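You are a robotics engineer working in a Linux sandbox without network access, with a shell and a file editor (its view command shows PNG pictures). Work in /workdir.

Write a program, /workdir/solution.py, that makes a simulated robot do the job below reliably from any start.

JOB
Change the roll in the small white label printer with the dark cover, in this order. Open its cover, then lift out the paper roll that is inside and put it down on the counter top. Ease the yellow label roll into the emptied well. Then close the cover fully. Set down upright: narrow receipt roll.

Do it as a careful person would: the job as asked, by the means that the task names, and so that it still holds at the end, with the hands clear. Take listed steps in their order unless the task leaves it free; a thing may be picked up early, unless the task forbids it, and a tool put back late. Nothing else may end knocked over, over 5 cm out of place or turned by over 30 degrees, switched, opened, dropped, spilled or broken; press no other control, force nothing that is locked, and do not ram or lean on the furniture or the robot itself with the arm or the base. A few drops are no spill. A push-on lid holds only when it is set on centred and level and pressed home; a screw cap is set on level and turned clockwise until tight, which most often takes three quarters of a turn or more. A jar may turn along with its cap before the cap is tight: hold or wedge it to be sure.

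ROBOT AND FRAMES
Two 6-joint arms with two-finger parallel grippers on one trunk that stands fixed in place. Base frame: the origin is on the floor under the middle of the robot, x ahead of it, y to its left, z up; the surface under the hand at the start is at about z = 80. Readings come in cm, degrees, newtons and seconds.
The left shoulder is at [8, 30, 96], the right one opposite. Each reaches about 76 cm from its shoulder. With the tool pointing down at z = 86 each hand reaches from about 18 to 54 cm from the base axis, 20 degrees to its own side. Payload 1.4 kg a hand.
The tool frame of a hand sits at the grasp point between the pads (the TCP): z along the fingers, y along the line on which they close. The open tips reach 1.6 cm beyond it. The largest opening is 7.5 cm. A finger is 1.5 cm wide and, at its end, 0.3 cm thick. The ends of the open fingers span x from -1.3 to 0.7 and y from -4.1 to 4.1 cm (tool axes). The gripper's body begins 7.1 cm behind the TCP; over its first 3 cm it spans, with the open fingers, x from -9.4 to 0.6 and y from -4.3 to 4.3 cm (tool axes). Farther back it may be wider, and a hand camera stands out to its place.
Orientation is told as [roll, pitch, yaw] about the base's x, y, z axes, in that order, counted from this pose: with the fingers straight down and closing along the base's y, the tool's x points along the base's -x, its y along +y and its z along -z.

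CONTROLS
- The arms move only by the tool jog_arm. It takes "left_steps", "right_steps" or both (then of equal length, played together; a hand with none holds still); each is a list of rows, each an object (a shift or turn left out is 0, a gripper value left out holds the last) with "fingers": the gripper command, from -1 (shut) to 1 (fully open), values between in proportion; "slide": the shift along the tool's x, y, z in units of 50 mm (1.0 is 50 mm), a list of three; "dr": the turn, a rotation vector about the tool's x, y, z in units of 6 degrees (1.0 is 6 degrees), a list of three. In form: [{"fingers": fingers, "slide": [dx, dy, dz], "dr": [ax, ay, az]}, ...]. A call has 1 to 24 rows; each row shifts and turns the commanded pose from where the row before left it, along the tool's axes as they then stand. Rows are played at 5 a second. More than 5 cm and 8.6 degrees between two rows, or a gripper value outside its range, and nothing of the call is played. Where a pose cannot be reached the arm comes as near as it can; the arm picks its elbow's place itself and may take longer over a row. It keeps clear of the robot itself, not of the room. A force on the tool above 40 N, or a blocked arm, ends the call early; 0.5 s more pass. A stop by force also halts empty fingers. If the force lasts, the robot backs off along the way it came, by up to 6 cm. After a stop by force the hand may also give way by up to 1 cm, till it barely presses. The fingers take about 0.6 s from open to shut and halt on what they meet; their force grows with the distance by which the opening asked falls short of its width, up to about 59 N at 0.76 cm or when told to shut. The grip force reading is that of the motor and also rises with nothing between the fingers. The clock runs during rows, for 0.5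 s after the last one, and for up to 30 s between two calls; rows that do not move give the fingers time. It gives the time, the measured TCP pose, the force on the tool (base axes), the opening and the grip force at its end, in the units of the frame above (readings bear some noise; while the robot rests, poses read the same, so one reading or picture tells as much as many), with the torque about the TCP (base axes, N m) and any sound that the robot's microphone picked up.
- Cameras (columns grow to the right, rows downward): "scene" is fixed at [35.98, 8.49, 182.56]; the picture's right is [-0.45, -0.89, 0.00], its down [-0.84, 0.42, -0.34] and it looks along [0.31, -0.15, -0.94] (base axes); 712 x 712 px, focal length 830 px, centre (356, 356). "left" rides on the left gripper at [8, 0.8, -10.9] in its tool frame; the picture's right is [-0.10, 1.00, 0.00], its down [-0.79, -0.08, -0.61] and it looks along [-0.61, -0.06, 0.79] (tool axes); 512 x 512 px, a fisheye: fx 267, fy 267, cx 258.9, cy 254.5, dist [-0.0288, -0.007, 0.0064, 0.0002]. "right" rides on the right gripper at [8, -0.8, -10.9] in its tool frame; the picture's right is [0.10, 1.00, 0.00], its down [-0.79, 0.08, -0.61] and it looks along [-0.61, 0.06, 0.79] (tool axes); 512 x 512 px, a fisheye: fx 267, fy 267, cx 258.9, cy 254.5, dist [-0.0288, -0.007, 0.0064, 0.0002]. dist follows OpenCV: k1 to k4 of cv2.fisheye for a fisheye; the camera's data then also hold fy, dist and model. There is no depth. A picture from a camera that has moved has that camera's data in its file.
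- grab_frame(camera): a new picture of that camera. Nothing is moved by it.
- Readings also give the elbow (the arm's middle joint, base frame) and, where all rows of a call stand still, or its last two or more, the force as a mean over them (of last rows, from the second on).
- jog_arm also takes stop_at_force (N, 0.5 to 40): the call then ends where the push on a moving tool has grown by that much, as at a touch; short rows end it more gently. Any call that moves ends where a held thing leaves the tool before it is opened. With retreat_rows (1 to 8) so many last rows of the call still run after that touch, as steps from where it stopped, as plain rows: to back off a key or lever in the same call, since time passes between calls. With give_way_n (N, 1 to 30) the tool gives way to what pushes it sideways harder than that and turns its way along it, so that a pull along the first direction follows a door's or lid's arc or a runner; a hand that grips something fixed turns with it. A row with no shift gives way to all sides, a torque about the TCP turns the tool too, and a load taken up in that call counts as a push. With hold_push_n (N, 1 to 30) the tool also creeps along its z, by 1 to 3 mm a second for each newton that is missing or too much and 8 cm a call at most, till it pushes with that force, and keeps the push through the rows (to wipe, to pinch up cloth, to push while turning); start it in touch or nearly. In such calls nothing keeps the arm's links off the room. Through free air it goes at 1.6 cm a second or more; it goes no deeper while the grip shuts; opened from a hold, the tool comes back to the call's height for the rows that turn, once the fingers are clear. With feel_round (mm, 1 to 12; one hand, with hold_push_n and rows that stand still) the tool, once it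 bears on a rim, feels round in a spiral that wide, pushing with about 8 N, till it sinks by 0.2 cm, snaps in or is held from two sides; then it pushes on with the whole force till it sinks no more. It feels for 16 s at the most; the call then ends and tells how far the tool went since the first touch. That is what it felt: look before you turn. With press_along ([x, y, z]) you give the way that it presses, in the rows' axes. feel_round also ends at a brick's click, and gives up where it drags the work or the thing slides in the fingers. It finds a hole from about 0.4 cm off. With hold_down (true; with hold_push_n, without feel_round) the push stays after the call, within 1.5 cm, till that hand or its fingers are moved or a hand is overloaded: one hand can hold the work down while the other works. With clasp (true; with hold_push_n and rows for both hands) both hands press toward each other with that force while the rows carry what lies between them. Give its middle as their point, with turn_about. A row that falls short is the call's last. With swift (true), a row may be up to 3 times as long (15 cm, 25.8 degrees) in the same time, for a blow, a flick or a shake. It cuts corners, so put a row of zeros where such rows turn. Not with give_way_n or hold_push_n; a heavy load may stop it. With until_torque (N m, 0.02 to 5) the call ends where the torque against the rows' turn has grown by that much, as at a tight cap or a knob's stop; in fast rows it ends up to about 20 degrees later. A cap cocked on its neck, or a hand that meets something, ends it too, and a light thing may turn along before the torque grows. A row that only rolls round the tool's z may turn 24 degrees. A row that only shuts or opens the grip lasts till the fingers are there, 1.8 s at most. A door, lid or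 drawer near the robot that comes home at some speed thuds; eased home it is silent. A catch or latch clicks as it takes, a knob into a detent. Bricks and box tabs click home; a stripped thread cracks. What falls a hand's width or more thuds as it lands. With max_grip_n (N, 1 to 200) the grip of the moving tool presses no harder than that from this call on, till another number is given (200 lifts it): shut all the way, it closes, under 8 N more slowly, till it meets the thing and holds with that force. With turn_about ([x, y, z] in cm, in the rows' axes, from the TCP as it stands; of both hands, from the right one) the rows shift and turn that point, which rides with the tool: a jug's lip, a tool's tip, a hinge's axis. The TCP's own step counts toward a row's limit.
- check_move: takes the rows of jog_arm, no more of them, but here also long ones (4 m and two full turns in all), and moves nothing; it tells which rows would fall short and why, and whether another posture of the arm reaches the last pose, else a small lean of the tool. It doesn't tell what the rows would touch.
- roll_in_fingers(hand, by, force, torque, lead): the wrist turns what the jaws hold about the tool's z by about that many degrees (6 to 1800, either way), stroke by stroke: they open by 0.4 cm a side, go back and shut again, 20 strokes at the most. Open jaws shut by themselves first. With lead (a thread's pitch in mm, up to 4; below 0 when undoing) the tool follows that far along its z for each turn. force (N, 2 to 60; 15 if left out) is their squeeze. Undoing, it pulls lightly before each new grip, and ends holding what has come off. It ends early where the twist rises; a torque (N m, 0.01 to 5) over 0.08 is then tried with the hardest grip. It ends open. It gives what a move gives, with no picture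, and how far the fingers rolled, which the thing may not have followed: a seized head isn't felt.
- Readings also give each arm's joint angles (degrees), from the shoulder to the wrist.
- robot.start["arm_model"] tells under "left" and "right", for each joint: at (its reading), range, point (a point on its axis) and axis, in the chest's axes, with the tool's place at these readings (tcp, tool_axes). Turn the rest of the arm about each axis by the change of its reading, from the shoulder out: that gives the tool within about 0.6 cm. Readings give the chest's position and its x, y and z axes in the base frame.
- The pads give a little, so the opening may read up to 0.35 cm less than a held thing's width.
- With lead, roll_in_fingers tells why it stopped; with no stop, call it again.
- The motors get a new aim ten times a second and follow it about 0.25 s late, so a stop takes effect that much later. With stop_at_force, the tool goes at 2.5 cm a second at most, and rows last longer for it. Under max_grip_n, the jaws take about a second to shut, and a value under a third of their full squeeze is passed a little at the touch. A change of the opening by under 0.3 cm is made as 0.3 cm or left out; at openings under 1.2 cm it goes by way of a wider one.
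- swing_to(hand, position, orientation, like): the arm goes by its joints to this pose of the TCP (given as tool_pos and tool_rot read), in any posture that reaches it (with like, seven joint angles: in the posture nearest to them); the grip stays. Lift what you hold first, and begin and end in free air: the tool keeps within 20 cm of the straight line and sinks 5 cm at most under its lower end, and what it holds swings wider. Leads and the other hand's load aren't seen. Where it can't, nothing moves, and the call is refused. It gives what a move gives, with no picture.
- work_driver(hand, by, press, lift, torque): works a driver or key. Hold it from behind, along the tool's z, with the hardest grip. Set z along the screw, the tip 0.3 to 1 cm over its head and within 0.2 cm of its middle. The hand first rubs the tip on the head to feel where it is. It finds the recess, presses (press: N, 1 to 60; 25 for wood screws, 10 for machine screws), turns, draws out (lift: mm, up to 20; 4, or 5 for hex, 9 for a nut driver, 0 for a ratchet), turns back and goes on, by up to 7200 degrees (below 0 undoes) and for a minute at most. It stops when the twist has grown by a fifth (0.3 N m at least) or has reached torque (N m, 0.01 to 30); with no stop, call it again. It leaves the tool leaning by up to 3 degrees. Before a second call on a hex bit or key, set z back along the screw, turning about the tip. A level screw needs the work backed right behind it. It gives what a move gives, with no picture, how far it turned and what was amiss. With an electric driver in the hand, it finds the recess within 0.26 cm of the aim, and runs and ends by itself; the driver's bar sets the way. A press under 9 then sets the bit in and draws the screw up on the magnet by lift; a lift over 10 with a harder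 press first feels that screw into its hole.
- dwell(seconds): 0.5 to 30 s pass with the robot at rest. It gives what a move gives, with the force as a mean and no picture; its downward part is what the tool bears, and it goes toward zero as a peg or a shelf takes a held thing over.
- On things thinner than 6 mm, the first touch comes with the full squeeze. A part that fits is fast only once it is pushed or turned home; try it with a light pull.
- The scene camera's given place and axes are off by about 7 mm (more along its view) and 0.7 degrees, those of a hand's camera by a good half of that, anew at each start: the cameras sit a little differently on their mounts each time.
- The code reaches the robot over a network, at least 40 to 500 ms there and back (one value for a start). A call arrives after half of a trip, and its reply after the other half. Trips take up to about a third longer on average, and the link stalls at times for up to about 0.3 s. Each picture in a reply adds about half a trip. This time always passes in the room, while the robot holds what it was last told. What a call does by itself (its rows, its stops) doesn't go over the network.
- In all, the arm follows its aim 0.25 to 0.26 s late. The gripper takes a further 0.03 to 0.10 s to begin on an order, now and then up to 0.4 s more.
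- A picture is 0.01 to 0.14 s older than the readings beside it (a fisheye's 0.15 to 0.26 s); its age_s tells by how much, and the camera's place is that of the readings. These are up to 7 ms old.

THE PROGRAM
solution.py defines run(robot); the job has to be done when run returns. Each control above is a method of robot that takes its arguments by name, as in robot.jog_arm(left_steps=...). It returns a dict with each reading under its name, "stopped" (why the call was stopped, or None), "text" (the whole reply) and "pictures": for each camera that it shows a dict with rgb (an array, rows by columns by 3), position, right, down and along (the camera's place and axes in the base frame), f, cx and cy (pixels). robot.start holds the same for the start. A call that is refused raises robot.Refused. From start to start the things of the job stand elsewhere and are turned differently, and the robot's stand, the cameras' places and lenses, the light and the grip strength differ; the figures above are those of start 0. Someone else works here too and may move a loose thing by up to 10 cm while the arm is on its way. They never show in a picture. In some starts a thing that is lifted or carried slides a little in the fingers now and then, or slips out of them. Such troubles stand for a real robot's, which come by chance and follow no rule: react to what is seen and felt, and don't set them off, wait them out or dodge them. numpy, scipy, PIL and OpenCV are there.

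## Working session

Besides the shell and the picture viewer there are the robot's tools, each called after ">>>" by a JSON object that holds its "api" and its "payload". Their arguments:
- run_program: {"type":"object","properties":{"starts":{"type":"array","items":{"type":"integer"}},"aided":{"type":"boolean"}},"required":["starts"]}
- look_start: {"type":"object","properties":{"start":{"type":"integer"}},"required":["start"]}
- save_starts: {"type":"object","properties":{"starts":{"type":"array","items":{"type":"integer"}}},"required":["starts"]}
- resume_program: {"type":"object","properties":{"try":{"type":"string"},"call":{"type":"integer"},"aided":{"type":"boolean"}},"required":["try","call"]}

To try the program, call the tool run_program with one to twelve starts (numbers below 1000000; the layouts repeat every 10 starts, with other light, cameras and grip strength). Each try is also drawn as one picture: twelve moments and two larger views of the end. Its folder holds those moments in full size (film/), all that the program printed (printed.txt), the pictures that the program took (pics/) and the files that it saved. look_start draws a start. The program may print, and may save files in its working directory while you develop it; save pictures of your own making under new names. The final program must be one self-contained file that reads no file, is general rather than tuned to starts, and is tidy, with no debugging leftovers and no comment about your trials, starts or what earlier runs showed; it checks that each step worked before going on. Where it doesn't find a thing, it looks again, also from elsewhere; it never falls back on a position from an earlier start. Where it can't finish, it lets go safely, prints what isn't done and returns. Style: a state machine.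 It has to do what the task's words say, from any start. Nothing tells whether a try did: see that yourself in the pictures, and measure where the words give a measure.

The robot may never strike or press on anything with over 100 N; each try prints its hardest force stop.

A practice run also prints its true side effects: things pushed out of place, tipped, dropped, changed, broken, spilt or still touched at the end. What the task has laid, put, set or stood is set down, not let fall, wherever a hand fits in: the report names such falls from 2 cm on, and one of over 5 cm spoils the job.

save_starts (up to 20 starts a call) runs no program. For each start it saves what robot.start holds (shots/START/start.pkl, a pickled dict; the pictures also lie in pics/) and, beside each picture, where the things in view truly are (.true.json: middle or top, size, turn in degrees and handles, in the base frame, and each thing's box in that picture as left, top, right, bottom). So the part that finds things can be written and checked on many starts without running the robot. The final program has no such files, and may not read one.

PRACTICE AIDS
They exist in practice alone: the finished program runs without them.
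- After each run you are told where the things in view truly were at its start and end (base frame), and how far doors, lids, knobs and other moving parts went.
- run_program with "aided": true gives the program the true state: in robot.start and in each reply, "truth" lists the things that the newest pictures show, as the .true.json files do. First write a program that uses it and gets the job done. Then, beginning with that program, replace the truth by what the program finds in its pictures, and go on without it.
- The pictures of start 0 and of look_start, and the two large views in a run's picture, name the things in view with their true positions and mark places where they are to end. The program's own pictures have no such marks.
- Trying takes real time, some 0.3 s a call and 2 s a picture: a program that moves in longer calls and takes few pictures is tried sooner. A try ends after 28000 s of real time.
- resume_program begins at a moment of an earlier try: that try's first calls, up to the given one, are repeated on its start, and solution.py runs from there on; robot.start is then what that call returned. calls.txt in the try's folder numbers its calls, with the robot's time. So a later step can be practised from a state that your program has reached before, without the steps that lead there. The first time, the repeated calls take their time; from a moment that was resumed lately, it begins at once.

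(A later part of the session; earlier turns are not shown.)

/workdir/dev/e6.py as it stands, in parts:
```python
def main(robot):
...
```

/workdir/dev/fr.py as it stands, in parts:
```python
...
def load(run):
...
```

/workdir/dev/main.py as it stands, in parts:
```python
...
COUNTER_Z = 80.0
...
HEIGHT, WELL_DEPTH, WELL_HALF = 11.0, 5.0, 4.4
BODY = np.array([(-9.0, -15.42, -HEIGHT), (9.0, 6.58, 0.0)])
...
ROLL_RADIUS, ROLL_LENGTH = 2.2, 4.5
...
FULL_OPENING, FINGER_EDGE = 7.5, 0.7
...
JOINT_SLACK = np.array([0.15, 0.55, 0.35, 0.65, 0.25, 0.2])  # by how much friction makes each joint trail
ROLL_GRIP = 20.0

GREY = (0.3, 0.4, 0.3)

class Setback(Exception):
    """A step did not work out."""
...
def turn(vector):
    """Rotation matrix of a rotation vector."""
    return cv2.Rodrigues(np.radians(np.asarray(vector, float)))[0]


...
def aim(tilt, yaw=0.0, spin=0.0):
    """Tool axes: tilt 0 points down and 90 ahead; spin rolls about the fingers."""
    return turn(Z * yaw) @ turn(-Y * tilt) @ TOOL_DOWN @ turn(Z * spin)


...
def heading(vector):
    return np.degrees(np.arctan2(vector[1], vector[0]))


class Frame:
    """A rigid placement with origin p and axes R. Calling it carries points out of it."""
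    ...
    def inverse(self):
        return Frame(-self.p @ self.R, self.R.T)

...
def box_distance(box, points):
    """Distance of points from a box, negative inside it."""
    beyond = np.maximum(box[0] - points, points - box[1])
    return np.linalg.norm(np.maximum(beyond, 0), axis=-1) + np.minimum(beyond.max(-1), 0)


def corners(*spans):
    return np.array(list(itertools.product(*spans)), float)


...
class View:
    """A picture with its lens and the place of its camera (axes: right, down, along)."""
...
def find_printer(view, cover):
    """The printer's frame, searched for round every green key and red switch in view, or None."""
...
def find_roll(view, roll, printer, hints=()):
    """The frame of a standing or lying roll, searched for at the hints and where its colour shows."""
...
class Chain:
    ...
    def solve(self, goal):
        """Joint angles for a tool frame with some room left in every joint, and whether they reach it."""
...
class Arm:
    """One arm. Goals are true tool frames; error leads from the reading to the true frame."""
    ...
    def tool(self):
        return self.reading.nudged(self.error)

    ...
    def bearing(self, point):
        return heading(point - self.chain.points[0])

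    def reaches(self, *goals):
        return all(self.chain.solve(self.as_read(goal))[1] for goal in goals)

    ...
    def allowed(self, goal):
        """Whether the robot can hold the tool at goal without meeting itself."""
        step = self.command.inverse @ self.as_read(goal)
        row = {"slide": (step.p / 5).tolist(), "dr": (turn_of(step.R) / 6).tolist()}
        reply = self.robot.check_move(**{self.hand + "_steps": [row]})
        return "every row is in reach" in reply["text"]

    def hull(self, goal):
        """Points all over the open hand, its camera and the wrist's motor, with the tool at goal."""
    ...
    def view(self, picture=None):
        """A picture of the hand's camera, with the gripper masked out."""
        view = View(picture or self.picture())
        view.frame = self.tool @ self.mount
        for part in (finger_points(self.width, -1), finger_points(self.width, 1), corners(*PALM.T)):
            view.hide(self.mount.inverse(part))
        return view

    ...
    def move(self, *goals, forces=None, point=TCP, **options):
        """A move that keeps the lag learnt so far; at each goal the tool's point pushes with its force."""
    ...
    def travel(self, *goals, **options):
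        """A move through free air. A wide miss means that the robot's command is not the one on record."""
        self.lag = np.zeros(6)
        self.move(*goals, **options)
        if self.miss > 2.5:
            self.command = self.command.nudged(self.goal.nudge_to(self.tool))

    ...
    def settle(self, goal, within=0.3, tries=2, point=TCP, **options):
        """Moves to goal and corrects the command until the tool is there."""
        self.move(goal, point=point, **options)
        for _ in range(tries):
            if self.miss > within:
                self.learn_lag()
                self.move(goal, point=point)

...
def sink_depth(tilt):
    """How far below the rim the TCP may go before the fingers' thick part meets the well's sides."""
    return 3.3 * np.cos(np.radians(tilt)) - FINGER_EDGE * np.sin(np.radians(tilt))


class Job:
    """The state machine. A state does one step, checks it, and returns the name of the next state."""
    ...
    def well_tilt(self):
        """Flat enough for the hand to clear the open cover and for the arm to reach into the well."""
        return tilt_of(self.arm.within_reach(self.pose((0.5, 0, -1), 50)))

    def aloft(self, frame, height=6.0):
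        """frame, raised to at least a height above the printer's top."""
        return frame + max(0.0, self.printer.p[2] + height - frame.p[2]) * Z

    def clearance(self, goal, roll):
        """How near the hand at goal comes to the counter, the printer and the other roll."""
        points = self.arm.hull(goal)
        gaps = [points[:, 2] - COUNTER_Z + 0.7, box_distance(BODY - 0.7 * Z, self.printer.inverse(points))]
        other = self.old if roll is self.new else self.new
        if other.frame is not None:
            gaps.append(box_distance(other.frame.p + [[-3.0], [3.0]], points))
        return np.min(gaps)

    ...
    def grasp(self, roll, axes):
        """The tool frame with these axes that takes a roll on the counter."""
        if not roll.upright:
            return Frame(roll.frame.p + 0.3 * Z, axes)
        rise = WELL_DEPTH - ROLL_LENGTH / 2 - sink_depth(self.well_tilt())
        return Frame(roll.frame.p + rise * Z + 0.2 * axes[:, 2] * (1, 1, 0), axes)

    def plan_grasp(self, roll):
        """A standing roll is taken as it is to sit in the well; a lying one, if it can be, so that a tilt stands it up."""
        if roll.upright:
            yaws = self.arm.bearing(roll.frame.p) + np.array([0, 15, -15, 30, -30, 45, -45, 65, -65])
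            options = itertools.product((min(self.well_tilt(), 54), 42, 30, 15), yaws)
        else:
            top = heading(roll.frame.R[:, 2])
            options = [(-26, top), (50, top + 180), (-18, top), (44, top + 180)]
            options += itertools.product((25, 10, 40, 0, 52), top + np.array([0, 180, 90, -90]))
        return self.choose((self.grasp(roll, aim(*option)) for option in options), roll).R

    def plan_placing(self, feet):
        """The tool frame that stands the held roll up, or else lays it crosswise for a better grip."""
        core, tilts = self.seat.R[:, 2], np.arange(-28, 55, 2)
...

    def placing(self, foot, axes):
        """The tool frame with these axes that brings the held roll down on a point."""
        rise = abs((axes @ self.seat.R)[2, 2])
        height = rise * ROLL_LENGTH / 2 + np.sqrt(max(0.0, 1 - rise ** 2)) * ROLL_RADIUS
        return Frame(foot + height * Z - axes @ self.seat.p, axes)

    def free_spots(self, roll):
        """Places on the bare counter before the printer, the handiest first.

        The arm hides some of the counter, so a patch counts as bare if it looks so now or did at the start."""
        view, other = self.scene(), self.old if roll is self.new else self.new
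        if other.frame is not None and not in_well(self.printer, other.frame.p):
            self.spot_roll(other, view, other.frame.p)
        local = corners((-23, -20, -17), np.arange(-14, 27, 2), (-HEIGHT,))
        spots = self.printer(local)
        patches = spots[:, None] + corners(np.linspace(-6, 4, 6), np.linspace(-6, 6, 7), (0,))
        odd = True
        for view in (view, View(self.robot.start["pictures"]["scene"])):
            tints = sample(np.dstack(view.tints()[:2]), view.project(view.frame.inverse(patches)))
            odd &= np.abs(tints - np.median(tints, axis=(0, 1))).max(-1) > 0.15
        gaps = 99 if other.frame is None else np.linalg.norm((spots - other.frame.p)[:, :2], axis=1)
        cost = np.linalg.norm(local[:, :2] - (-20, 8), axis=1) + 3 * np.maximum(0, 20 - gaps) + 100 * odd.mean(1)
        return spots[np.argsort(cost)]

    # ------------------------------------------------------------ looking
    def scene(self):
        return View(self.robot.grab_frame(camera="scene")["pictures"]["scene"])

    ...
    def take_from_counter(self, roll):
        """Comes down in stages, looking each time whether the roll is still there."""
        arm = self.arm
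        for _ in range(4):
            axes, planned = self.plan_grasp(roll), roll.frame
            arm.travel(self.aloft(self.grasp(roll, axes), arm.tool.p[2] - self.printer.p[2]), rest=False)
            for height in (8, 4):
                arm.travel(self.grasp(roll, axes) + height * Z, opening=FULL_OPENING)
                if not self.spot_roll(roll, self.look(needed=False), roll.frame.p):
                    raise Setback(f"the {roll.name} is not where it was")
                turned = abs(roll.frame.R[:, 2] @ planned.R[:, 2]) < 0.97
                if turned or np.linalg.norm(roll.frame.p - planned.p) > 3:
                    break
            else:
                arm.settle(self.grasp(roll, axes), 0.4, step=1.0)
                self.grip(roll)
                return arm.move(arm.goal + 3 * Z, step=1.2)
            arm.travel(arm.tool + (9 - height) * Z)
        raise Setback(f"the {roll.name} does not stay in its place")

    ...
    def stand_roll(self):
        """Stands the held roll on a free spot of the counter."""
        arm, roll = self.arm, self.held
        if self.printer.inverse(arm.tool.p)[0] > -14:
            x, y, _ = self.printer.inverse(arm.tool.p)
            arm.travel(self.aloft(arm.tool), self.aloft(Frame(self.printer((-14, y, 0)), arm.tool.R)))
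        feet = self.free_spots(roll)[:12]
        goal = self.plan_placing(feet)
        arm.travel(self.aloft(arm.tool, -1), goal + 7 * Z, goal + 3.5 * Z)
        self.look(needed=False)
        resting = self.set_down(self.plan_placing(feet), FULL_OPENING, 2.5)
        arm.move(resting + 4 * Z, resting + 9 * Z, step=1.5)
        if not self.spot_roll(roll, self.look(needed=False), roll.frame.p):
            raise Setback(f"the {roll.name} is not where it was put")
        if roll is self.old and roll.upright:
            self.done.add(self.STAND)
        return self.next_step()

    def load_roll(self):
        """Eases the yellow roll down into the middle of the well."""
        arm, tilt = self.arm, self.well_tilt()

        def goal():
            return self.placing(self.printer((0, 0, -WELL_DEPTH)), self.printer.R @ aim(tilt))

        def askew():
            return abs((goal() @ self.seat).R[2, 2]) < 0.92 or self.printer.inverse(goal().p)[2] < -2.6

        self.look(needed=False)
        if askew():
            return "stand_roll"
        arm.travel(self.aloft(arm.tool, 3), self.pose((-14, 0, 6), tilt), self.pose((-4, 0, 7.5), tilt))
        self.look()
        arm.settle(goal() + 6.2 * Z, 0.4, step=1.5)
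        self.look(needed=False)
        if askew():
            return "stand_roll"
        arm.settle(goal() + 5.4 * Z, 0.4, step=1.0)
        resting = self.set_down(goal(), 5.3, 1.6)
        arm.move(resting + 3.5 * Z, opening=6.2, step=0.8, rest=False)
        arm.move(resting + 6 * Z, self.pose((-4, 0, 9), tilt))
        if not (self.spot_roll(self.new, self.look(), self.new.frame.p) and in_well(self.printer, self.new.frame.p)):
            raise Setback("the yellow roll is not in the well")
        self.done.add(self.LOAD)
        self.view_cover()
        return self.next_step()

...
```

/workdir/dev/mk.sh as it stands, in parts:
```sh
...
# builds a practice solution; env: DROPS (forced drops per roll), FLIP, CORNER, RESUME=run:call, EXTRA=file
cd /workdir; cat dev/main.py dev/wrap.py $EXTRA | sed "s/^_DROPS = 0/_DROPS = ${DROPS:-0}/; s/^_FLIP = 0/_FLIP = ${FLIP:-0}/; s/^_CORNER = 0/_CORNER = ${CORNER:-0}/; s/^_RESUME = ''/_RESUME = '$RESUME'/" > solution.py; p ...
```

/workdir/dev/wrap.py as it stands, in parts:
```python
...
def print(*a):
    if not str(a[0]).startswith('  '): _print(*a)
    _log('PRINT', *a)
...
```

```bash
cd /workdir; for f in runs/0[12]*/out.txt runs/03*/out.txt; do if grep -q "held thing left" $f; then echo "## $f"; grep -A3 -B1 "! .*held thing left" $f | grep -v "^PRINT" | cut -c1-150; fi; done 2>/dev/null | head -120; ls runs | wc -l; nproc
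```

```text
## runs/017_start6/out.txt
    mv 55 tcp [1.4 0.8 -1.5] tilt 51 miss [-0.2 0.1 -0.1] dev [0.4 0.1 1.0] lag [-0.2 -0.1 -0.3] w 4.32 F [0 0 1] 
   ! 56 ['stopped in row 12 (right hand): the held thing left the tool; the commanded pose is now the measured one']
== recover 56 t 80.4 P[62.0,-25.0,85.5]/0.0 W[61.6,-20.0,88.2]/0 Y[45.2,-36.9,82.2]/0 lid 84.6
## runs/018_start7/out.txt
  track 63 True 0.98/40 [-0.5 -2.0 -1.8 -4.5 3.0 0.7]
   ! 64 ['stopped in row 5 (right hand): the held thing left the tool; the commanded pose is now the measured one']
== recover 64 t 87.6 P[62.0,-25.0,85.5]/0.0 W[45.6,-8.9,82.2]/0 Y[33.9,-24.1,82.2]/0 lid 83.3
## runs/019_start10/out.txt
  spot 65 yellow roll scene True 0.90/54 [-28.8 -7.5 -8.8] up true [-28.6 -7.6 -8.8] tilt 0
   ! 67 ['stopped in row 6 (right hand): the held thing left the tool; the commanded pose is now the measured one']
== recover 67 t 94.5 P[67.0,-20.0,85.5]/0.0 W[45.1,-8.4,82.0]/90 Y[38.4,-23.1,82.2]/0 lid 83.4
--
    mv 126 tcp [-30.2 -7.4 -7.8] tilt 50 miss [-0.1 0.1 0.0] dev [0.2 -0.0 0.3] lag [0.0 0.0 0.0] w 4.32 F [0 1 0] 
   ! 127 ['stopped in row 5 (right hand): the held thing left the tool; the commanded pose is now the measured one']
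== recover 127 t 172.9 P[67.0,-20.0,85.5]/0.0 W[47.3,-5.6,83.0]/145 Y[38.4,-23.1,82.2]/0 lid 83.4
## runs/021_start14/out.txt
  track 87 True 1.00/81 [-1.6 0.8 1.2 0.7 -5.4 2.5]
   ! 88 ['stopped in row 6 (right hand): the held thing left the tool; the commanded pose is now the measured one']
== recover 88 t 128.7 P[62.0,-20.0,85.5]/0.0 W[40.8,10.3,82.2]/180 Y[42.2,-9.0,82.2]/0 lid 84.3
## runs/022_start21/out.txt
    mv 73 tcp [-0.4 -0.8 -1.5] tilt 51 miss [-0.0 -0.1 -0.1] dev [0.0 0.2 0.8] lag [0.0 -0.1 -0.1] w 4.33 F [1 0 2] 
   ! 74 ['stopped in row 7 (right hand): the held thing left the tool; the commanded pose is now the measured one']
== recover 74 t 114.2 P[62.3,-24.8,85.5]/-1.0 W[61.0,-21.0,88.2]/0 Y[44.7,-31.5,82.2]/0 lid 86.5
## runs/030_start32/out.txt
    mv 64 tcp [-28.8 -5.5 -7.6] tilt 54 miss [0.0 -0.1 0.2] dev [0.2 0.1 0.2] lag [0.0 0.0 0.0] w 4.29 F [-1 -1  1] 
   ! 65 ['stopped in row 6 (right hand): the held thing left the tool; the commanded pose is now the measured one']
== recover 65 t 105.8 P[72.0,-15.0,85.5]/0.0 W[52.5,1.7,82.2]/0 Y[42.4,-16.3,82.2]/0 lid 83.2
--
  track 84 True 0.98/60 [1.1 -0.8 -1.1 -0.2 1.6 -0.6]
   ! 85 ['heard: thud', 'stopped in row 6 (right hand): the held thing left the tool; the commanded pose is now the measured one']
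== recover 85 t 137.3 P[72.0,-15.0,85.5]/0.0 W[52.5,1.7,82.2]/0 Y[41.1,-17.1,82.2]/0 lid 83.2
## runs/031_start40/out.txt
  choose [-20.1 10.2 -9.0] tilt 26 yaw -239
   ! 114 ['stopped in row 5 (right hand): the held thing left the tool; the commanded pose is now the measured one']
== recover 114 t 176.0 P[67.0,-20.0,85.5]/0.0 W[48.0,-5.1,82.0]/90 Y[38.4,-23.1,82.2]/0 lid 83.5
## runs/031_start41/out.txt
    mv 59 tcp [-0.2 0.0 -1.7] tilt 50 miss [0.0 -0.0 0.2] dev [0.1 -0.0 0.7] lag [-0.1 -0.0 -0.3] w 4.33 F [-1  0  1] 
   ! 60 ['stopped in row 10 (right hand): the held thing left the tool; the commanded pose is now the measured one']
== recover 60 t 114.4 P[62.0,-25.0,85.5]/0.0 W[61.1,-21.0,88.2]/0 Y[44.7,-31.5,82.2]/0 lid 83.3
--
  track 124 True 0.99/67 [1.5 0.9 -1.8 4.4 4.7 -3.7]
   ! 125 ['stopped in row 4 (right hand): the held thing left the tool; the commanded pose is now the measured one']
== recover 125 t 233.3 P[62.0,-25.0,85.5]/0.0 W[42.5,-10.6,82.2]/0 Y[43.1,-31.4,82.2]/0 lid 83.2
--
    mv 142 tcp [-18.5 -10.4 -7.7] tilt 50 miss [0.0 0.0 0.1] dev [0.1 -0.0 0.3] lag [0.0 0.0 0.0] w 4.07 F [1 0 0] 
   ! 143 ['stopped in row 6 (right hand): the held thing left the tool; the commanded pose is now the measured one']
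== recover 143 t 265.3 P[62.0,-25.0,85.5]/0.0 W[42.5,-10.6,82.2]/0 Y[42.8,-31.3,82.2]/0 lid 83.2
--
  track 162 True 0.98/65 [1.4 0.8 -1.9 4.4 4.5 -3.9]
   ! 163 ['stopped in row 4 (right hand): the held thing left the tool; the commanded pose is now the measured one']
== recover 163 t 300.5 P[62.0,-25.0,85.5]/0.0 W[42.5,-10.6,82.2]/0 Y[44.0,-31.0,82.2]/0 lid 83.2
## runs/031_start45/out.txt
  choose [-19.6 8.2 -7.4] tilt 50 yaw 28
   ! 69 ['stopped in row 12 (right hand): the held thing left the tool; the commanded pose is now the measured one']
== recover 69 t 120.9 P[67.0,-20.0,85.5]/0.0 W[46.8,-7.8,82.2]/0 Y[43.3,-28.2,82.2]/0 lid 83.3
58
2
```

```bash
cd /workdir; cp dev/main.py dev/main_v30.py; python3 - <<'EOF'
import re
s=open('dev/main.py').read()
def rep(a,b):
    global s
    assert s.count(a)==1,(s.count(a),a)
    s=s.replace(a,b)
rep('''def corners(*spans):''','''def roll_distance(frame, points):
    """Distance of points from a roll that stands or lies at frame."""
    x, y, z = frame.inverse(points).T
    return np.hypot(np.maximum(np.hypot(x, y) - ROLL_RADIUS, 0), np.maximum(np.abs(z) - ROLL_LENGTH / 2, 0))


def corners(*spans):''')
a=s.index('    def clearance(self, goal, roll):'); b=s.index('    def placing(self, foot, axes):')
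s=s[:a]+'''    def other(self, roll):
        return self.old if roll is self.new else self.new

    def suits(self, goal, roll):
        """Whether the hand can come down to goal, clear of the counter, the printer and the other roll."""
        if not self.arm.reaches(goal, goal + 5 * Z):
            return False
        points, other = self.arm.hull(goal), self.other(roll)
        gaps = [points[:, 2] - COUNTER_Z + 0.7, box_distance(BODY - 0.7 * Z, self.printer.inverse(points))]
        if other.frame is not None:
            gaps.append(roll_distance(other.frame, points) - 0.4)
        return np.min(gaps) > 0.9 and self.arm.allowed(goal)

    def choose(self, goals, roll):
        for goal in goals:
            if self.suits(goal, roll):
                return goal
        raise Setback(f"there is no room for the hand at the {roll.name}")

    def righting_grasps(self, frame):
        """Tool frames that take a roll lying at frame so that a tilt of the hand can stand it up."""
        top = heading(frame.R[:, 2])
        return [Frame(frame.p + 0.3 * Z, aim(tilt, top if tilt < 0 else top + 180)) for tilt in (-26, 52, -16, 44, -6)]

    def plan_grasp(self, roll):
        """A standing roll is taken as it is to sit in the well, if there is room for that.

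        Close to an obstacle, the fingertips alone take it."""
        middle = roll.frame.p
        if roll.upright:
            rise = WELL_DEPTH - ROLL_LENGTH / 2 - sink_depth(self.well_tilt())
            options = itertools.product((min(self.well_tilt(), 54), 42, 30, 15), self.arm.bearing(middle) + YAWS)
            goals = [Frame(middle + rise * Z, aim(*option)) for option in options]
            goals = [goal + 0.2 * goal.R[:, 2] * (1, 1, 0) for goal in goals]
        else:
            options = itertools.product((25, 10, 40, 52), heading(roll.frame.R[:, 2]) + np.array([0, 180, 90, -90]))
            goals = self.righting_grasps(roll.frame) + [Frame(middle + 0.3 * Z, aim(*option)) for option in options]
        return self.choose(goals + [goal + -1.2 * np.cross(goal.R[:, 1], Z) for goal in goals], roll)

    def plan_placing(self, feet):
        """The tool frame that stands the held roll up, or else lays it where it can be taken for that."""
        roll = self.held

        def rise(tilt):
            return (aim(tilt) @ self.seat.R)[2, 2]

        def placings(tilts):
            return (self.placing(foot, aim(tilt, self.arm.bearing(foot) + yaw))
                    for tilt, foot, yaw in itertools.product(tilts, feet, YAWS))

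        def rightable(goal):
            return any(self.suits(grasp, roll) for grasp in self.righting_grasps(goal @ self.seat))

        tilts = sorted(range(-30, 61, 2), key=rise, reverse=True)
        level = min(tilts, key=lambda tilt: abs(rise(tilt)) + abs(tilt - 25) / 200)
        standing = placings([tilt for tilt in tilts if rise(tilt) > 0.84][::3])
        return self.choose(itertools.chain(standing, filter(rightable, placings([level]))), roll)

'''+s[b:]
rep('''ROLL_GRIP = 20.0
''','''ROLL_GRIP = 20.0
YAWS = np.array([0, 15, -15, 30, -30, 45, -45, 65, -65, 90, -90])  # of the hand against the arm, the handiest first
''')
rep('''        view, other = self.scene(), self.old if roll is self.new else self.new
''','''        view, other = self.scene(), self.other(roll)
''')
rep('''        cost = np.linalg.norm(local[:, :2] - (-20, 8), axis=1) + 3 * np.maximum(0, 20 - gaps) + 100 * odd.mean(1)
        return spots[np.argsort(cost)]
''','''        covered = odd.mean(1) + (gaps < 8)
        cost = np.linalg.norm(local[:, :2] - (-20, 8), axis=1) + 3 * np.maximum(0, 20 - gaps) + 100 * covered
        return [spots[i] for i in np.argsort(cost) if covered[i] <= np.sort(covered)[12]]
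''')
rep('''            axes, planned = self.plan_grasp(roll), roll.frame
            arm.travel(self.aloft(self.grasp(roll, axes), arm.tool.p[2] - self.printer.p[2]), rest=False)
            for height in (8, 4):
                arm.travel(self.grasp(roll, axes) + height * Z, opening=FULL_OPENING)
''','''            grasp, planned = self.plan_grasp(roll), roll.frame
            arm.travel(self.aloft(grasp, arm.tool.p[2] - self.printer.p[2]), rest=False)
            for height in (8, 4):
                arm.travel(grasp + (roll.frame.p - planned.p + height * Z), opening=FULL_OPENING)
''')
rep('''                arm.settle(self.grasp(roll, axes), 0.4, step=1.0)
''','''                arm.settle(grasp + (roll.frame.p - planned.p), 0.4, step=1.0)
''')
rep('''        feet = self.free_spots(roll)[:12]
''','''        feet = self.free_spots(roll)
''')
rep('''            return abs((goal() @ self.seat).R[2, 2]) < 0.92 or self.printer.inverse(goal().p)[2] < -2.6
''','''            depth = self.printer.p[2] - goal().p[2]
            return abs((goal() @ self.seat).R[2, 2]) < 0.92 or depth > sink_depth(tilt) + 0.6
''')
rep('''        arm.move(resting + 3.5 * Z, opening=6.2, step=0.8, rest=False)
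''','''        arm.move(resting + 1.2 * Z, opening=arm.width, step=0.6, rest=False)
        arm.move(resting + 3.5 * Z, opening=6.2, step=0.8, rest=False)
''')
open('dev/main.py','w').write(s)
EOF
grep -h "seat" runs/030*/out.txt runs/02[6-9]*/out.txt | cut -c1-120 | awk '{print}' | head -80
```

```text
  seat 46 [1.3 0.0 0.6] 50 -> None 0.70/32 None true [-20.3 8.9 -5.5] tilt 1
  seat 65 [0.9 0.0 0.7] 50 -> [0.9 0.0 0.7] 50 0.79/33 [-28.4 -7.5 -6.1] true [-28.8 -7.6 -6.0] tilt 1
  seat 67 [0.9 0.0 0.7] 50 -> [0.9 -0.0 0.6] 49 0.83/38 [-4.5 -0.0 6.2] true [-4.9 0.5 6.3] tilt 1
  seat 69 [0.9 -0.0 0.6] 49 -> [1.0 -0.0 0.6] 49 0.87/40 [-0.3 0.1 3.3] true [-0.3 0.2 3.2] tilt 1
  seat 46 [1.1 -0.0 0.5] 50 -> None 0.57/26 None true [-20.0 7.0 -5.5] tilt 2
  seat 65 [1.2 0.0 0.7] 50 -> [1.4 0.1 0.4] 50 0.88/37 [-17.7 -10.5 -6.2] true [-17.9 -10.9 -6.3] tilt 1
  seat 67 [1.4 0.1 0.4] 50 -> [1.4 0.1 0.4] 50 0.90/38 [-4.9 0.1 5.7] true [-5.2 -0.2 5.7] tilt 2
  seat 69 [1.4 0.1 0.4] 50 -> [1.4 0.1 0.4] 50 0.89/41 [-0.0 0.0 3.2] true [0.1 0.1 3.1] tilt 1
  seat 47 [1.1 -0.0 0.5] 56 -> None 0.37/17 None true [-19.7 11.5 -5.3] tilt 3
  seat 84 [1.4 0.0 0.7] 54 -> [1.4 -0.0 0.5] 50 0.79/33 [-29.8 -6.0 -6.3] true [-30.0 -5.9 -6.2] tilt 1
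  seat 104 [1.3 -0.0 0.8] 53 -> [1.3 -0.0 0.7] 50 0.79/33 [-31.0 -6.8 -6.3] true [-31.3 -6.6 -6.1] tilt 1
  seat 106 [1.3 -0.0 0.7] 50 -> [1.4 -0.0 0.6] 52 0.86/36 [-4.6 0.0 5.7] true [-4.8 0.5 5.9] tilt 3
  seat 108 [1.4 -0.0 0.6] 52 -> [1.4 -0.0 0.6] 51 0.86/36 [0.0 0.1 3.7] true [0.1 0.2 3.4] tilt 8
  seat 46 [0.8 -0.0 0.5] 50 -> None 0.54/25 None true [-20.2 9.4 -5.6] tilt 1
  seat 65 [0.9 0.0 0.8] 50 -> [1.0 0.0 0.7] 50 0.79/33 [-14.6 -9.5 -6.2] true [-14.8 -9.6 -6.2] tilt 1
  seat 67 [1.0 0.0 0.7] 50 -> [1.0 0.0 0.6] 49 0.83/35 [-4.6 0.1 5.9] true [-4.8 -0.1 6.0] tilt 2
  seat 70 [1.0 0.0 0.6] 49 -> [1.0 0.0 0.6] 49 0.86/36 [0.0 0.1 3.5] true [0.1 0.2 3.4] tilt 1
  seat 49 [1.3 -0.0 0.8] 55 -> None 0.45/19 None true [-16.7 9.2 -5.1] tilt 3
  seat 68 [1.1 0.0 0.5] 53 -> None 0.71/30 None true [-29.7 -5.9 -6.1] tilt 1
  seat 70 [1.1 0.0 0.5] 53 -> [1.3 -0.0 0.3] 54 0.90/38 [-4.7 0.2 5.8] true [-5.1 0.7 6.0] tilt 1
  seat 74 [1.3 -0.0 0.3] 54 -> [1.3 -0.0 0.3] 54 0.93/39 [0.2 0.1 3.5] true [0.1 0.2 3.2] tilt 8
  seat 49 [1.7 0.0 0.8] 56 -> None 0.54/25 None true [-16.8 9.4 -5.4] tilt 4
  seat 68 [1.3 -0.0 0.7] 54 -> [1.4 -0.0 0.6] 51 0.86/36 [-29.5 -5.8 -6.5] true [-29.7 -5.9 -6.3] tilt 1
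  seat 70 [1.4 -0.0 0.6] 51 -> [1.4 -0.0 0.5] 53 0.90/38 [-4.6 0.1 5.5] true [-4.9 0.4 5.6] tilt 1
  seat 72 [1.4 -0.0 0.5] 53 -> [1.4 -0.0 0.5] 53 0.90/38 [-0.0 0.2 3.3] true [0.0 0.2 3.0] tilt 8
  seat 72 [1.3 0.0 0.5] 58 -> None 0.62/26 None true [-20.0 11.5 -4.9] tilt 4
  seat 91 [1.4 -0.0 0.9] 53 -> [1.4 -0.0 0.8] 51 0.81/34 [-29.3 -5.9 -6.4] true [-29.6 -5.8 -6.2] tilt 1
  seat 93 [1.4 -0.0 0.8] 51 -> [1.5 -0.0 0.7] 53 0.90/38 [-4.5 0.1 5.6] true [-4.9 0.7 5.8] tilt 3
  seat 95 [1.5 -0.0 0.7] 53 -> [1.5 -0.0 0.7] 53 0.90/38 [-0.1 0.1 3.4] true [-0.1 0.2 3.2] tilt 8
  seat 72 [1.3 0.0 0.5] 58 -> None 0.62/26 None true [-20.0 11.5 -4.9] tilt 4
  seat 91 [1.4 -0.0 0.9] 53 -> [1.4 -0.0 0.8] 51 0.81/34 [-29.3 -5.9 -6.4] true [-29.6 -5.8 -6.2] tilt 1
  seat 93 [1.4 -0.0 0.8] 51 -> [1.5 -0.0 0.7] 53 0.90/38 [-4.5 0.1 5.6] true [-4.9 0.7 5.8] tilt 3
  seat 95 [1.5 -0.0 0.7] 53 -> [1.5 -0.0 0.7] 53 0.90/38 [-0.1 0.1 3.4] true [-0.1 0.2 3.2] tilt 8
  seat 72 [1.3 0.0 0.5] 58 -> None 0.62/26 None true [-20.0 11.5 -4.9] tilt 4
  seat 91 [1.4 -0.0 0.9] 53 -> [1.4 -0.0 0.8] 51 0.81/34 [-29.3 -5.9 -6.4] true [-29.6 -5.8 -6.2] tilt 1
  seat 93 [1.4 -0.0 0.8] 51 -> [1.5 -0.0 0.7] 53 0.90/38 [-4.5 0.1 5.6] true [-4.9 0.7 5.8] tilt 3
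  seat 95 [1.5 -0.0 0.7] 53 -> [1.5 -0.0 0.7] 53 0.90/38 [-0.1 0.1 3.4] true [-0.1 0.2 3.2] tilt 8
  seat 72 [1.3 0.0 0.5] 58 -> None 0.62/26 None true [-20.0 11.5 -4.9] tilt 4
  seat 91 [1.4 -0.0 0.9] 53 -> [1.4 -0.0 0.8] 51 0.81/34 [-29.3 -5.9 -6.4] true [-29.6 -5.8 -6.2] tilt 1
  seat 93 [1.4 -0.0 0.8] 51 -> [1.5 -0.0 0.7] 53 0.90/38 [-4.5 0.1 5.6] true [-4.9 0.7 5.8] tilt 3
  seat 95 [1.5 -0.0 0.7] 53 -> [1.5 -0.0 0.7] 53 0.90/38 [-0.1 0.1 3.4] true [-0.1 0.2 3.2] tilt 8
```

```bash
cd /workdir; python3 - <<'EOF'
s=open('dev/main.py').read()
s=s.replace("sink_depth(tilt) + 0.6","sink_depth(tilt) + 0.7").replace("range(-30, 61, 2)","range(-30, 55, 2)").replace("rise(tilt) > 0.84","rise(tilt) > 0.82").replace("(-26, 52, -16, 44, -6)","(-26, 52, -18, 44, -10)")
open('dev/main.py','w').write(s)
EOF
cat > dev/t19.py <<'EOF'
from rep import *
import time
rng=np.random.default_rng(1)
for s in map(int,sys.argv[1:]):
    st=pickle.load(open(f'../shots/{s}/start.pkl','rb'))
    R=type('R',(),{'start':st});j=Job(R);sc=View(st['pictures']['scene']);j.printer=find_printer(sc,0)
    j.arm=a=Arm(R,'right');a.allowed=lambda g:True;j.scene=lambda:sc
    j.new.frame=find_roll(sc,j.new,j.printer) or find_roll(a.view(st['pictures']['right']),j.new,j.printer)
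    j.spot_roll=lambda *a:True
    feet=j.free_spots(j.old)
    print('layout',s,j.printer.p,'yellow',j.printer.inverse(j.new.frame.p),'feet',len(feet))
    res=collections.Counter();worst=0
    for k in range(40):
        p=j.printer((rng.uniform(-26,-11.3),rng.uniform(-8,14),-HEIGHT+2.2))
        if np.linalg.norm(p-j.new.frame.p)<5.5: continue
        up=k%4==0
        j.old.frame=Frame(p,np.eye(3) if up else turn(Z*rng.uniform(0,360))@turn(Y*90));log=[j.printer.inverse(p),'up' if up else round(heading(j.old.frame.R[:,2]))]
        n=0
        try:
            while n<5:
                t=time.time();n+=1;j.held=None
                g=j.plan_grasp(j.old);j.held=j.old;j.seat=g.inverse@j.old.frame
                h=j.plan_placing(feet);j.old.frame=h@j.seat;worst=max(worst,time.time()-t)
                d=lambda r:'t%.0f y%.0f'%(np.degrees(np.arctan2(-r.R[2,0],-r.R[2,2])),(heading(r.R[:,1])-90-a.bearing(r.p)+180)%360-180)
                log+=['|',d(g),'->',d(h),j.printer.inverse(h.p)[:2]]
                if j.old.frame.R[2,2]>0.8:break
        except Setback as e: n='fail';log.append(e)
        res[n]+=1
        if n not in(1,) and (n!=2 or k<8):print('  ',n,*log)
    print(res,'worst',round(worst,1))
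EOF
cd dev; (python3 t19.py 0 2 > /tmp/a.txt &) ; python3 t19.py 1 4 9 > /tmp/b.txt; sleep 5; cat /tmp/a.txt /tmp/b.txt
```

```text
layout 1 [ 62.9 -18.1  91. ] yellow [-17.1 -11.3  -8.9] feet 13
   fail [-11.7   3.4  -8.8] 42 there is no room for the hand at the old roll
   fail [-13.8  -6.6  -8.8] -63 there is no room for the hand at the old roll
Counter({1: 25, 2: 11, 'fail': 2}) worst 0.3
layout 4 [ 61.6 -16.   91. ] yellow [-19.2   5.2  -8.9] feet 31
   2 [-22.2  -6.4  -8.8] 93 | t25 y81 -> t24 y90 [-23.  24.] | t-18 y90 -> t54 y0 [-20.2  25.8]
   2 [-24.1   0.3  -8.8] 152 | t25 y38 -> t24 y15 [-20.  26.] | t-26 y105 -> t54 y0 [-20.2  25.8]
   2 [-20.6  -5.6  -8.8] 73 | t25 y60 -> t24 y90 [-23.  24.] | t-18 y90 -> t54 y0 [-20.2  25.8]
   fail [-11.7   9.   -8.8] -75 there is no room for the hand at the old roll
   fail [-11.8   0.8  -8.8] 106 there is no room for the hand at the old roll
   fail [-11.3  -2.2  -8.8] -54 there is no room for the hand at the old roll
Counter({1: 17, 2: 12, 'fail': 3}) worst 3.2
layout 9 [ 63.4 -24.7  91. ] yellow [-15.7   6.3  -8.8] feet 21
   2 [-17.6  -4.5  -8.8] -17 | t25 y-18 -> t26 y90 [-20.  26.] | t-26 y90 -> t54 y0 [-20.2  25.8]
   fail [-13.   -1.   -8.8] 8 there is no room for the hand at the old roll
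   fail [-12.1  -0.3  -8.8] up there is no room for the hand at the old roll
   fail [-11.8   2.1  -8.8] up there is no room for the hand at the old roll
Counter({1: 21, 2: 9, 'fail': 3}) worst 0.6
```

```bash
sleep 20; cat /tmp/a.txt; ps aux | grep t19 | head -3
```

```text
layout 0 [ 66.1 -15.   91. ] yellow [-28.5  -7.7  -8.9] feet 46
   fail [-12.5  -7.1  -8.8] -170 there is no room for the hand at the old roll
   fail [-14.1  -0.5  -8.8] -164 there is no room for the hand at the old roll
Counter({1: 26, 2: 12, 'fail': 2}) worst 1.7
layout 2 [ 72.  -11.3  91. ] yellow [-28.9  -5.9  -8.7] feet 49
   2 [-22.2   8.8  -8.8] -109 | t25 y39 -> t26 y0 [-17.  10.] | t52 y0 -> t-30 y90 [-23.1   4.3]
   2 [-24.1   0.3  -8.8] 152 | t25 y37 -> t24 y30 [-20.  12.] | t-26 y120 -> t54 y0 [-17.3   9.9]
   fail [-16.2   2.   -8.8] -149 there is no room for the hand at the old roll
   fail [-11.8   0.8  -8.8] 106 there is no room for the hand at the old roll
   fail [-11.5   8.7  -8.8] 130 there is no room for the hand at the old roll
   fail [-11.3  -2.2  -8.8] up there is no room for the hand at the old roll
   fail [-14.6   3.6  -8.8] -140 there is no room for the hand at the old roll
Counter({1: 19, 2: 14, 'fail': 5}) worst 10.4
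agent     5959  0.0  0.0   4320  2624 ?        S    04:37   0:00 grep t19
```

```bash
cd /workdir/dev; cat > t20.py <<'EOF'
from rep import *
def setup(s):
    st=pickle.load(open(f'../shots/{s}/start.pkl','rb'))
    R=type('R',(),{'start':st});j=Job(R);sc=View(st['pictures']['scene']);j.printer=find_printer(sc,0)
    j.arm=a=Arm(R,'right');a.allowed=lambda g:True;j.scene=lambda:sc
    j.new.frame=find_roll(sc,j.new,j.printer) or find_roll(a.view(st['pictures']['right']),j.new,j.printer)
    return j
if __name__=='__main__':
  for s,p,top in ((2,(-16.2,2),-149),(2,(-14.6,3.6),-140),(0,(-14.1,-.5),-164),(2,(-11.3,-2.2),0)):
    j=setup(s);a=j.arm;print(s,p,top)
    for tilt in (25,40,46,52,58):
        g=Frame(j.printer((*p,-8.5)),aim(tilt,top+180 if top else 20));pts=a.hull(g)
        d=box_distance(BODY-.7*Z,j.printer.inverse(pts))
        print('  ',tilt,a.reaches(g),a.reaches(g+5*Z),round((pts[:,2]-80+.7).min(),1),g.inverse(pts[pts[:,2].argmin()]),round(d.min(),1),g.inverse(pts[d.argmin()]),round(roll_distance(j.new.frame,pts).min(),1),g.inverse(pts[roll_distance(j.new.frame,pts).argmin()]),a.chain.solve(g)[0])
EOF
python3 t20.py
```

```text
2 (-16.2, 2) -149
   25 True True 1.4 [ 0.7 -3.8  1.6] 0.2 [-8.6 -4.3 -4.8] 2.9 [ 8.4  0.1 -9. ] [22.1 53.5 63.  38.8 86.2 -8.1]
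   40 True True 1.5 [ 0.7 -3.8  1.7] 2.4 [-9.5 -4.3 -4.8] 0.0 [  9.8  -0.  -10.8] [21.3 42.1 89.6  8.7 83.8 -7.5]
   46 True True 1.6 [ 0.7 -3.8  1.6] 3.3 [-1.4 -4.   1.6] 0.0 [  8.1  -1.  -10.6] [20.9 39.6 97.7 -2.8 82.8 -7. ]
   52 True True 1.6 [ 0.7 -3.8  1.7] 3.3 [-1.4 -4.   1.7] 0.0 [  8.1  -1.  -10.6] [ 20.6  38.1 104.8 -14.5  81.8  -6.5]
   58 True True 0.6 [  9.8  -0.  -10.8] 3.3 [-1.4 -4.   1.7] 0.0 [  8.1  -1.  -10.6] [ 20.2  37.9 110.9 -26.3  80.9  -5.8]
2 (-14.6, 3.6) -140
   25 True True 1.4 [ 0.7 -3.7  1.6] -0.4 [-5.3 -6.  -4.8] 4.1 [  9.8  -0.  -10.8] [ 22.5  60.7  49.3  46.   82.7 -15.9]
   40 True True 1.5 [ 0.7 -3.7  1.6] 1.0 [-5.3 -6.  -4.8] 1.1 [  9.8  -0.  -10.8] [ 21.   47.1  80.3  14.2  77.9 -14.8]
   46 True True 1.6 [ 0.7 -3.7  1.6] 1.3 [-1.4 -4.   1.6] 1.0 [  9.8  -0.  -10.8] [ 20.4  44.2  89.    2.5  76.  -13.9]
   52 True True 1.6 [ 0.7 -3.7  1.7] 1.3 [-1.4 -4.   1.6] 0.9 [  8.    0.1 -12.1] [ 19.8  42.5  96.4  -9.1  74.2 -12.8]
   58 True True 0.6 [  9.8  -0.  -10.8] 1.4 [-1.4 -4.   1.7] 0.9 [  8.    0.1 -12.1] [ 19.2  41.8 102.7 -20.8  72.4 -11.4]
0 (-14.1, -0.5) -164
   25 True True 1.4 [ 0.7 -3.8  1.6] -0.2 [-7.8 -4.3 -4.8] 4.1 [  8.9  -1.9 -10.4] [17.4 39.9 87.5 27.5 90.6  1.3]
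   40 True True 1.5 [ 0.7 -3.8  1.6] 1.5 [-7.7 -4.3 -4.8] 0.5 [  8.9  -1.9 -10.4] [ 17.5  31.4 108.4   0.3  91.    1.2]
   46 True True 1.6 [ 0.7 -3.8  1.6] 1.9 [-1.4 -4.   1.6] 0.2 [  8.9  -1.9 -10.4] [ 17.6  29.6 115.4 -11.   91.2   1.1]
   52 True True 1.6 [ 0.7 -3.7  1.7] 1.9 [-1.4 -4.1  1.6] 0.2 [  8.9  -1.9 -10.4] [ 17.7  28.8 121.7 -22.6  91.3   1. ]
   58 True True 1.0 [  9.1   0.3 -10.4] 2.0 [-1.4 -4.1  1.7] 0.2 [  7.2  -1.8 -11.8] [ 17.7  29.3 127.2 -34.5  91.5   0.9]
2 (-11.3, -2.2) 0
   25 True False 1.4 [ 0.7 -3.8  1.6] -1.3 [-2.9 -4.6 -1. ] 4.6 [  9.8  -0.  -10.8] [16.6 64.2 42.6 48.2 88.6 -3.1]
   40 True True 1.5 [ 0.7 -3.8  1.7] -1.1 [-1.4 -4.1  1.6] 2.1 [  9.8  -0.  -10.8] [16.3 48.5 77.9 13.6 87.6 -2.8]
   46 True True 1.6 [ 0.7 -3.8  1.6] -1.1 [-1.4 -4.1  1.6] 2.0 [  9.8  -0.  -10.8] [16.2 45.4 87.2  1.5 87.3 -2.7]
   52 True True 1.6 [ 0.7 -3.8  1.7] -1.1 [-1.4 -4.   1.7] 1.9 [  8.    0.1 -12.1] [ 16.1  43.5  95.  -10.4  86.9  -2.4]
   58 True True 0.6 [  9.8  -0.  -10.8] -1.1 [-1.4 -4.1  1.6] 1.9 [  8.    0.1 -12.1] [ 15.9  42.7 101.6 -22.3  86.6  -2.2]
```

```bash
cd /workdir; python3 - <<'EOF'
s=open('dev/main.py').read()
def rep(a,b):
    global s
    assert s.count(a)==1,(s.count(a),a)
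    s=s.replace(a,b)
a=s.index('    def suits(self, goal, roll):'); b=s.index('    def righting_grasps(self, frame):')
s=s[:a]+'''    def suits(self, goal, roll, room=0.9):
        """Whether the hand can come down to goal, with room between it, the printer and the other roll."""
        if not self.arm.reaches(goal, goal + 5 * Z):
            return False
        points, other = self.arm.hull(goal), self.other(roll)
        gaps = [box_distance(BODY - 0.7 * Z, self.printer.inverse(points))]
        if other.frame is not None:
            gaps.append(roll_distance(other.frame, points) - 0.3)
        return points[:, 2].min() > COUNTER_Z + 0.2 and np.min(gaps) > room and self.arm.allowed(goal)

    def choose(self, options, roll):
        """The first tool frame that suits, out of pairs of the room wanted and a frame."""
        for room, goal in options:
            if self.suits(goal, roll, room):
                return goal
        raise Setback(f"there is no room for the hand at the {roll.name}")

'''+s[b:]
rep('''            options = itertools.product((25, 10, 40, 52), heading(roll.frame.R[:, 2]) + np.array([0, 180, 90, -90]))
            goals = self.righting_grasps(roll.frame) + [Frame(middle + 0.3 * Z, aim(*option)) for option in options]
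        return self.choose(goals + [goal + -1.2 * np.cross(goal.R[:, 1], Z) for goal in goals], roll)
''','''            top = heading(roll.frame.R[:, 2])
            options = itertools.product((0, 15, -15), (25, 10, 33, 42, 52), (0, 180, 90, -90))
            goals = self.righting_grasps(roll.frame)
            goals += [Frame(middle + 0.3 * Z, aim(tilt, top + side + skew)) for skew, tilt, side in options]
        goals += [goal + -1.2 * np.cross(goal.R[:, 1], Z) for goal in goals]
        return self.choose(itertools.product((0.9, 0.3), goals), roll)
''')
rep('''        return self.choose(itertools.chain(standing, filter(rightable, placings([level]))), roll)
''','''        return self.choose(((0.9, goal) for goal in itertools.chain(standing, filter(rightable, placings([level])))), roll)
''')
open('dev/main.py','w').write(s)
EOF
cd dev; sed -i "s/j.seat=g.inverse@j.old.frame/seat=g.inverse@j.old.frame;core=Y*np.sign(seat.R[1,2]) if abs(seat.R[1,2])>.7 else unit(seat.R[:,2]*(1,0,1));j.seat=Frame(seat.p*(1,0,1),turn_onto(core))/; s/if np.linalg.norm(p-j.new.frame.p)<5.5: continue/if np.linalg.norm(p-j.new.frame.p)<5.5: continue/; s/        n=0$/        n=0\n        if roll_distance(j.old.frame,j.printer(corners((-9,),np.arange(-15.4,6.6,.5),np.arange(-11,-5,.5)))).min()<.02: continue/; s/range(40)/range(60)/; s/(n!=2 or k<8)/n!=2/" t19.py;  (python3 t19.py 0 2 > /tmp/a.txt &) ; python3 t19.py 1 4 9 > /tmp/b.txt; sleep 45; cat /tmp/a.txt /tmp/b.txt
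```

```text
layout 1 [ 62.9 -18.1  91. ] yellow [-17.1 -11.3  -8.9] feet 13
Counter({1: 38, 2: 19}) worst 0.4
layout 4 [ 61.6 -16.   91. ] yellow [-19.2   5.2  -8.9] feet 31
Counter({1: 26, 2: 14}) worst 3.6
layout 9 [ 63.4 -24.7  91. ] yellow [-15.7   6.3  -8.8] feet 21
Counter({1: 28, 2: 15}) worst 1.1
```

```bash
cd /workdir; cat /tmp/a.txt; python3 - <<'EOF'
import cv2,numpy as np,pickle
ims=[]
for s in range(10):
    st=pickle.load(open(f'shots/{s}/start.pkl','rb'))
    im=cv2.resize(st['pictures']['scene']['rgb'][:,:,::-1].copy(),(400,400),interpolation=cv2.INTER_AREA)
    cv2.putText(im,str(s),(5,25),0,.8,(0,0,255),2);ims.append(im)
cv2.imwrite('/tmp/lay.png',np.vstack([np.hstack(ims[:5]),np.hstack(ims[5:])]))
EOF
```

```text
(no output)
```

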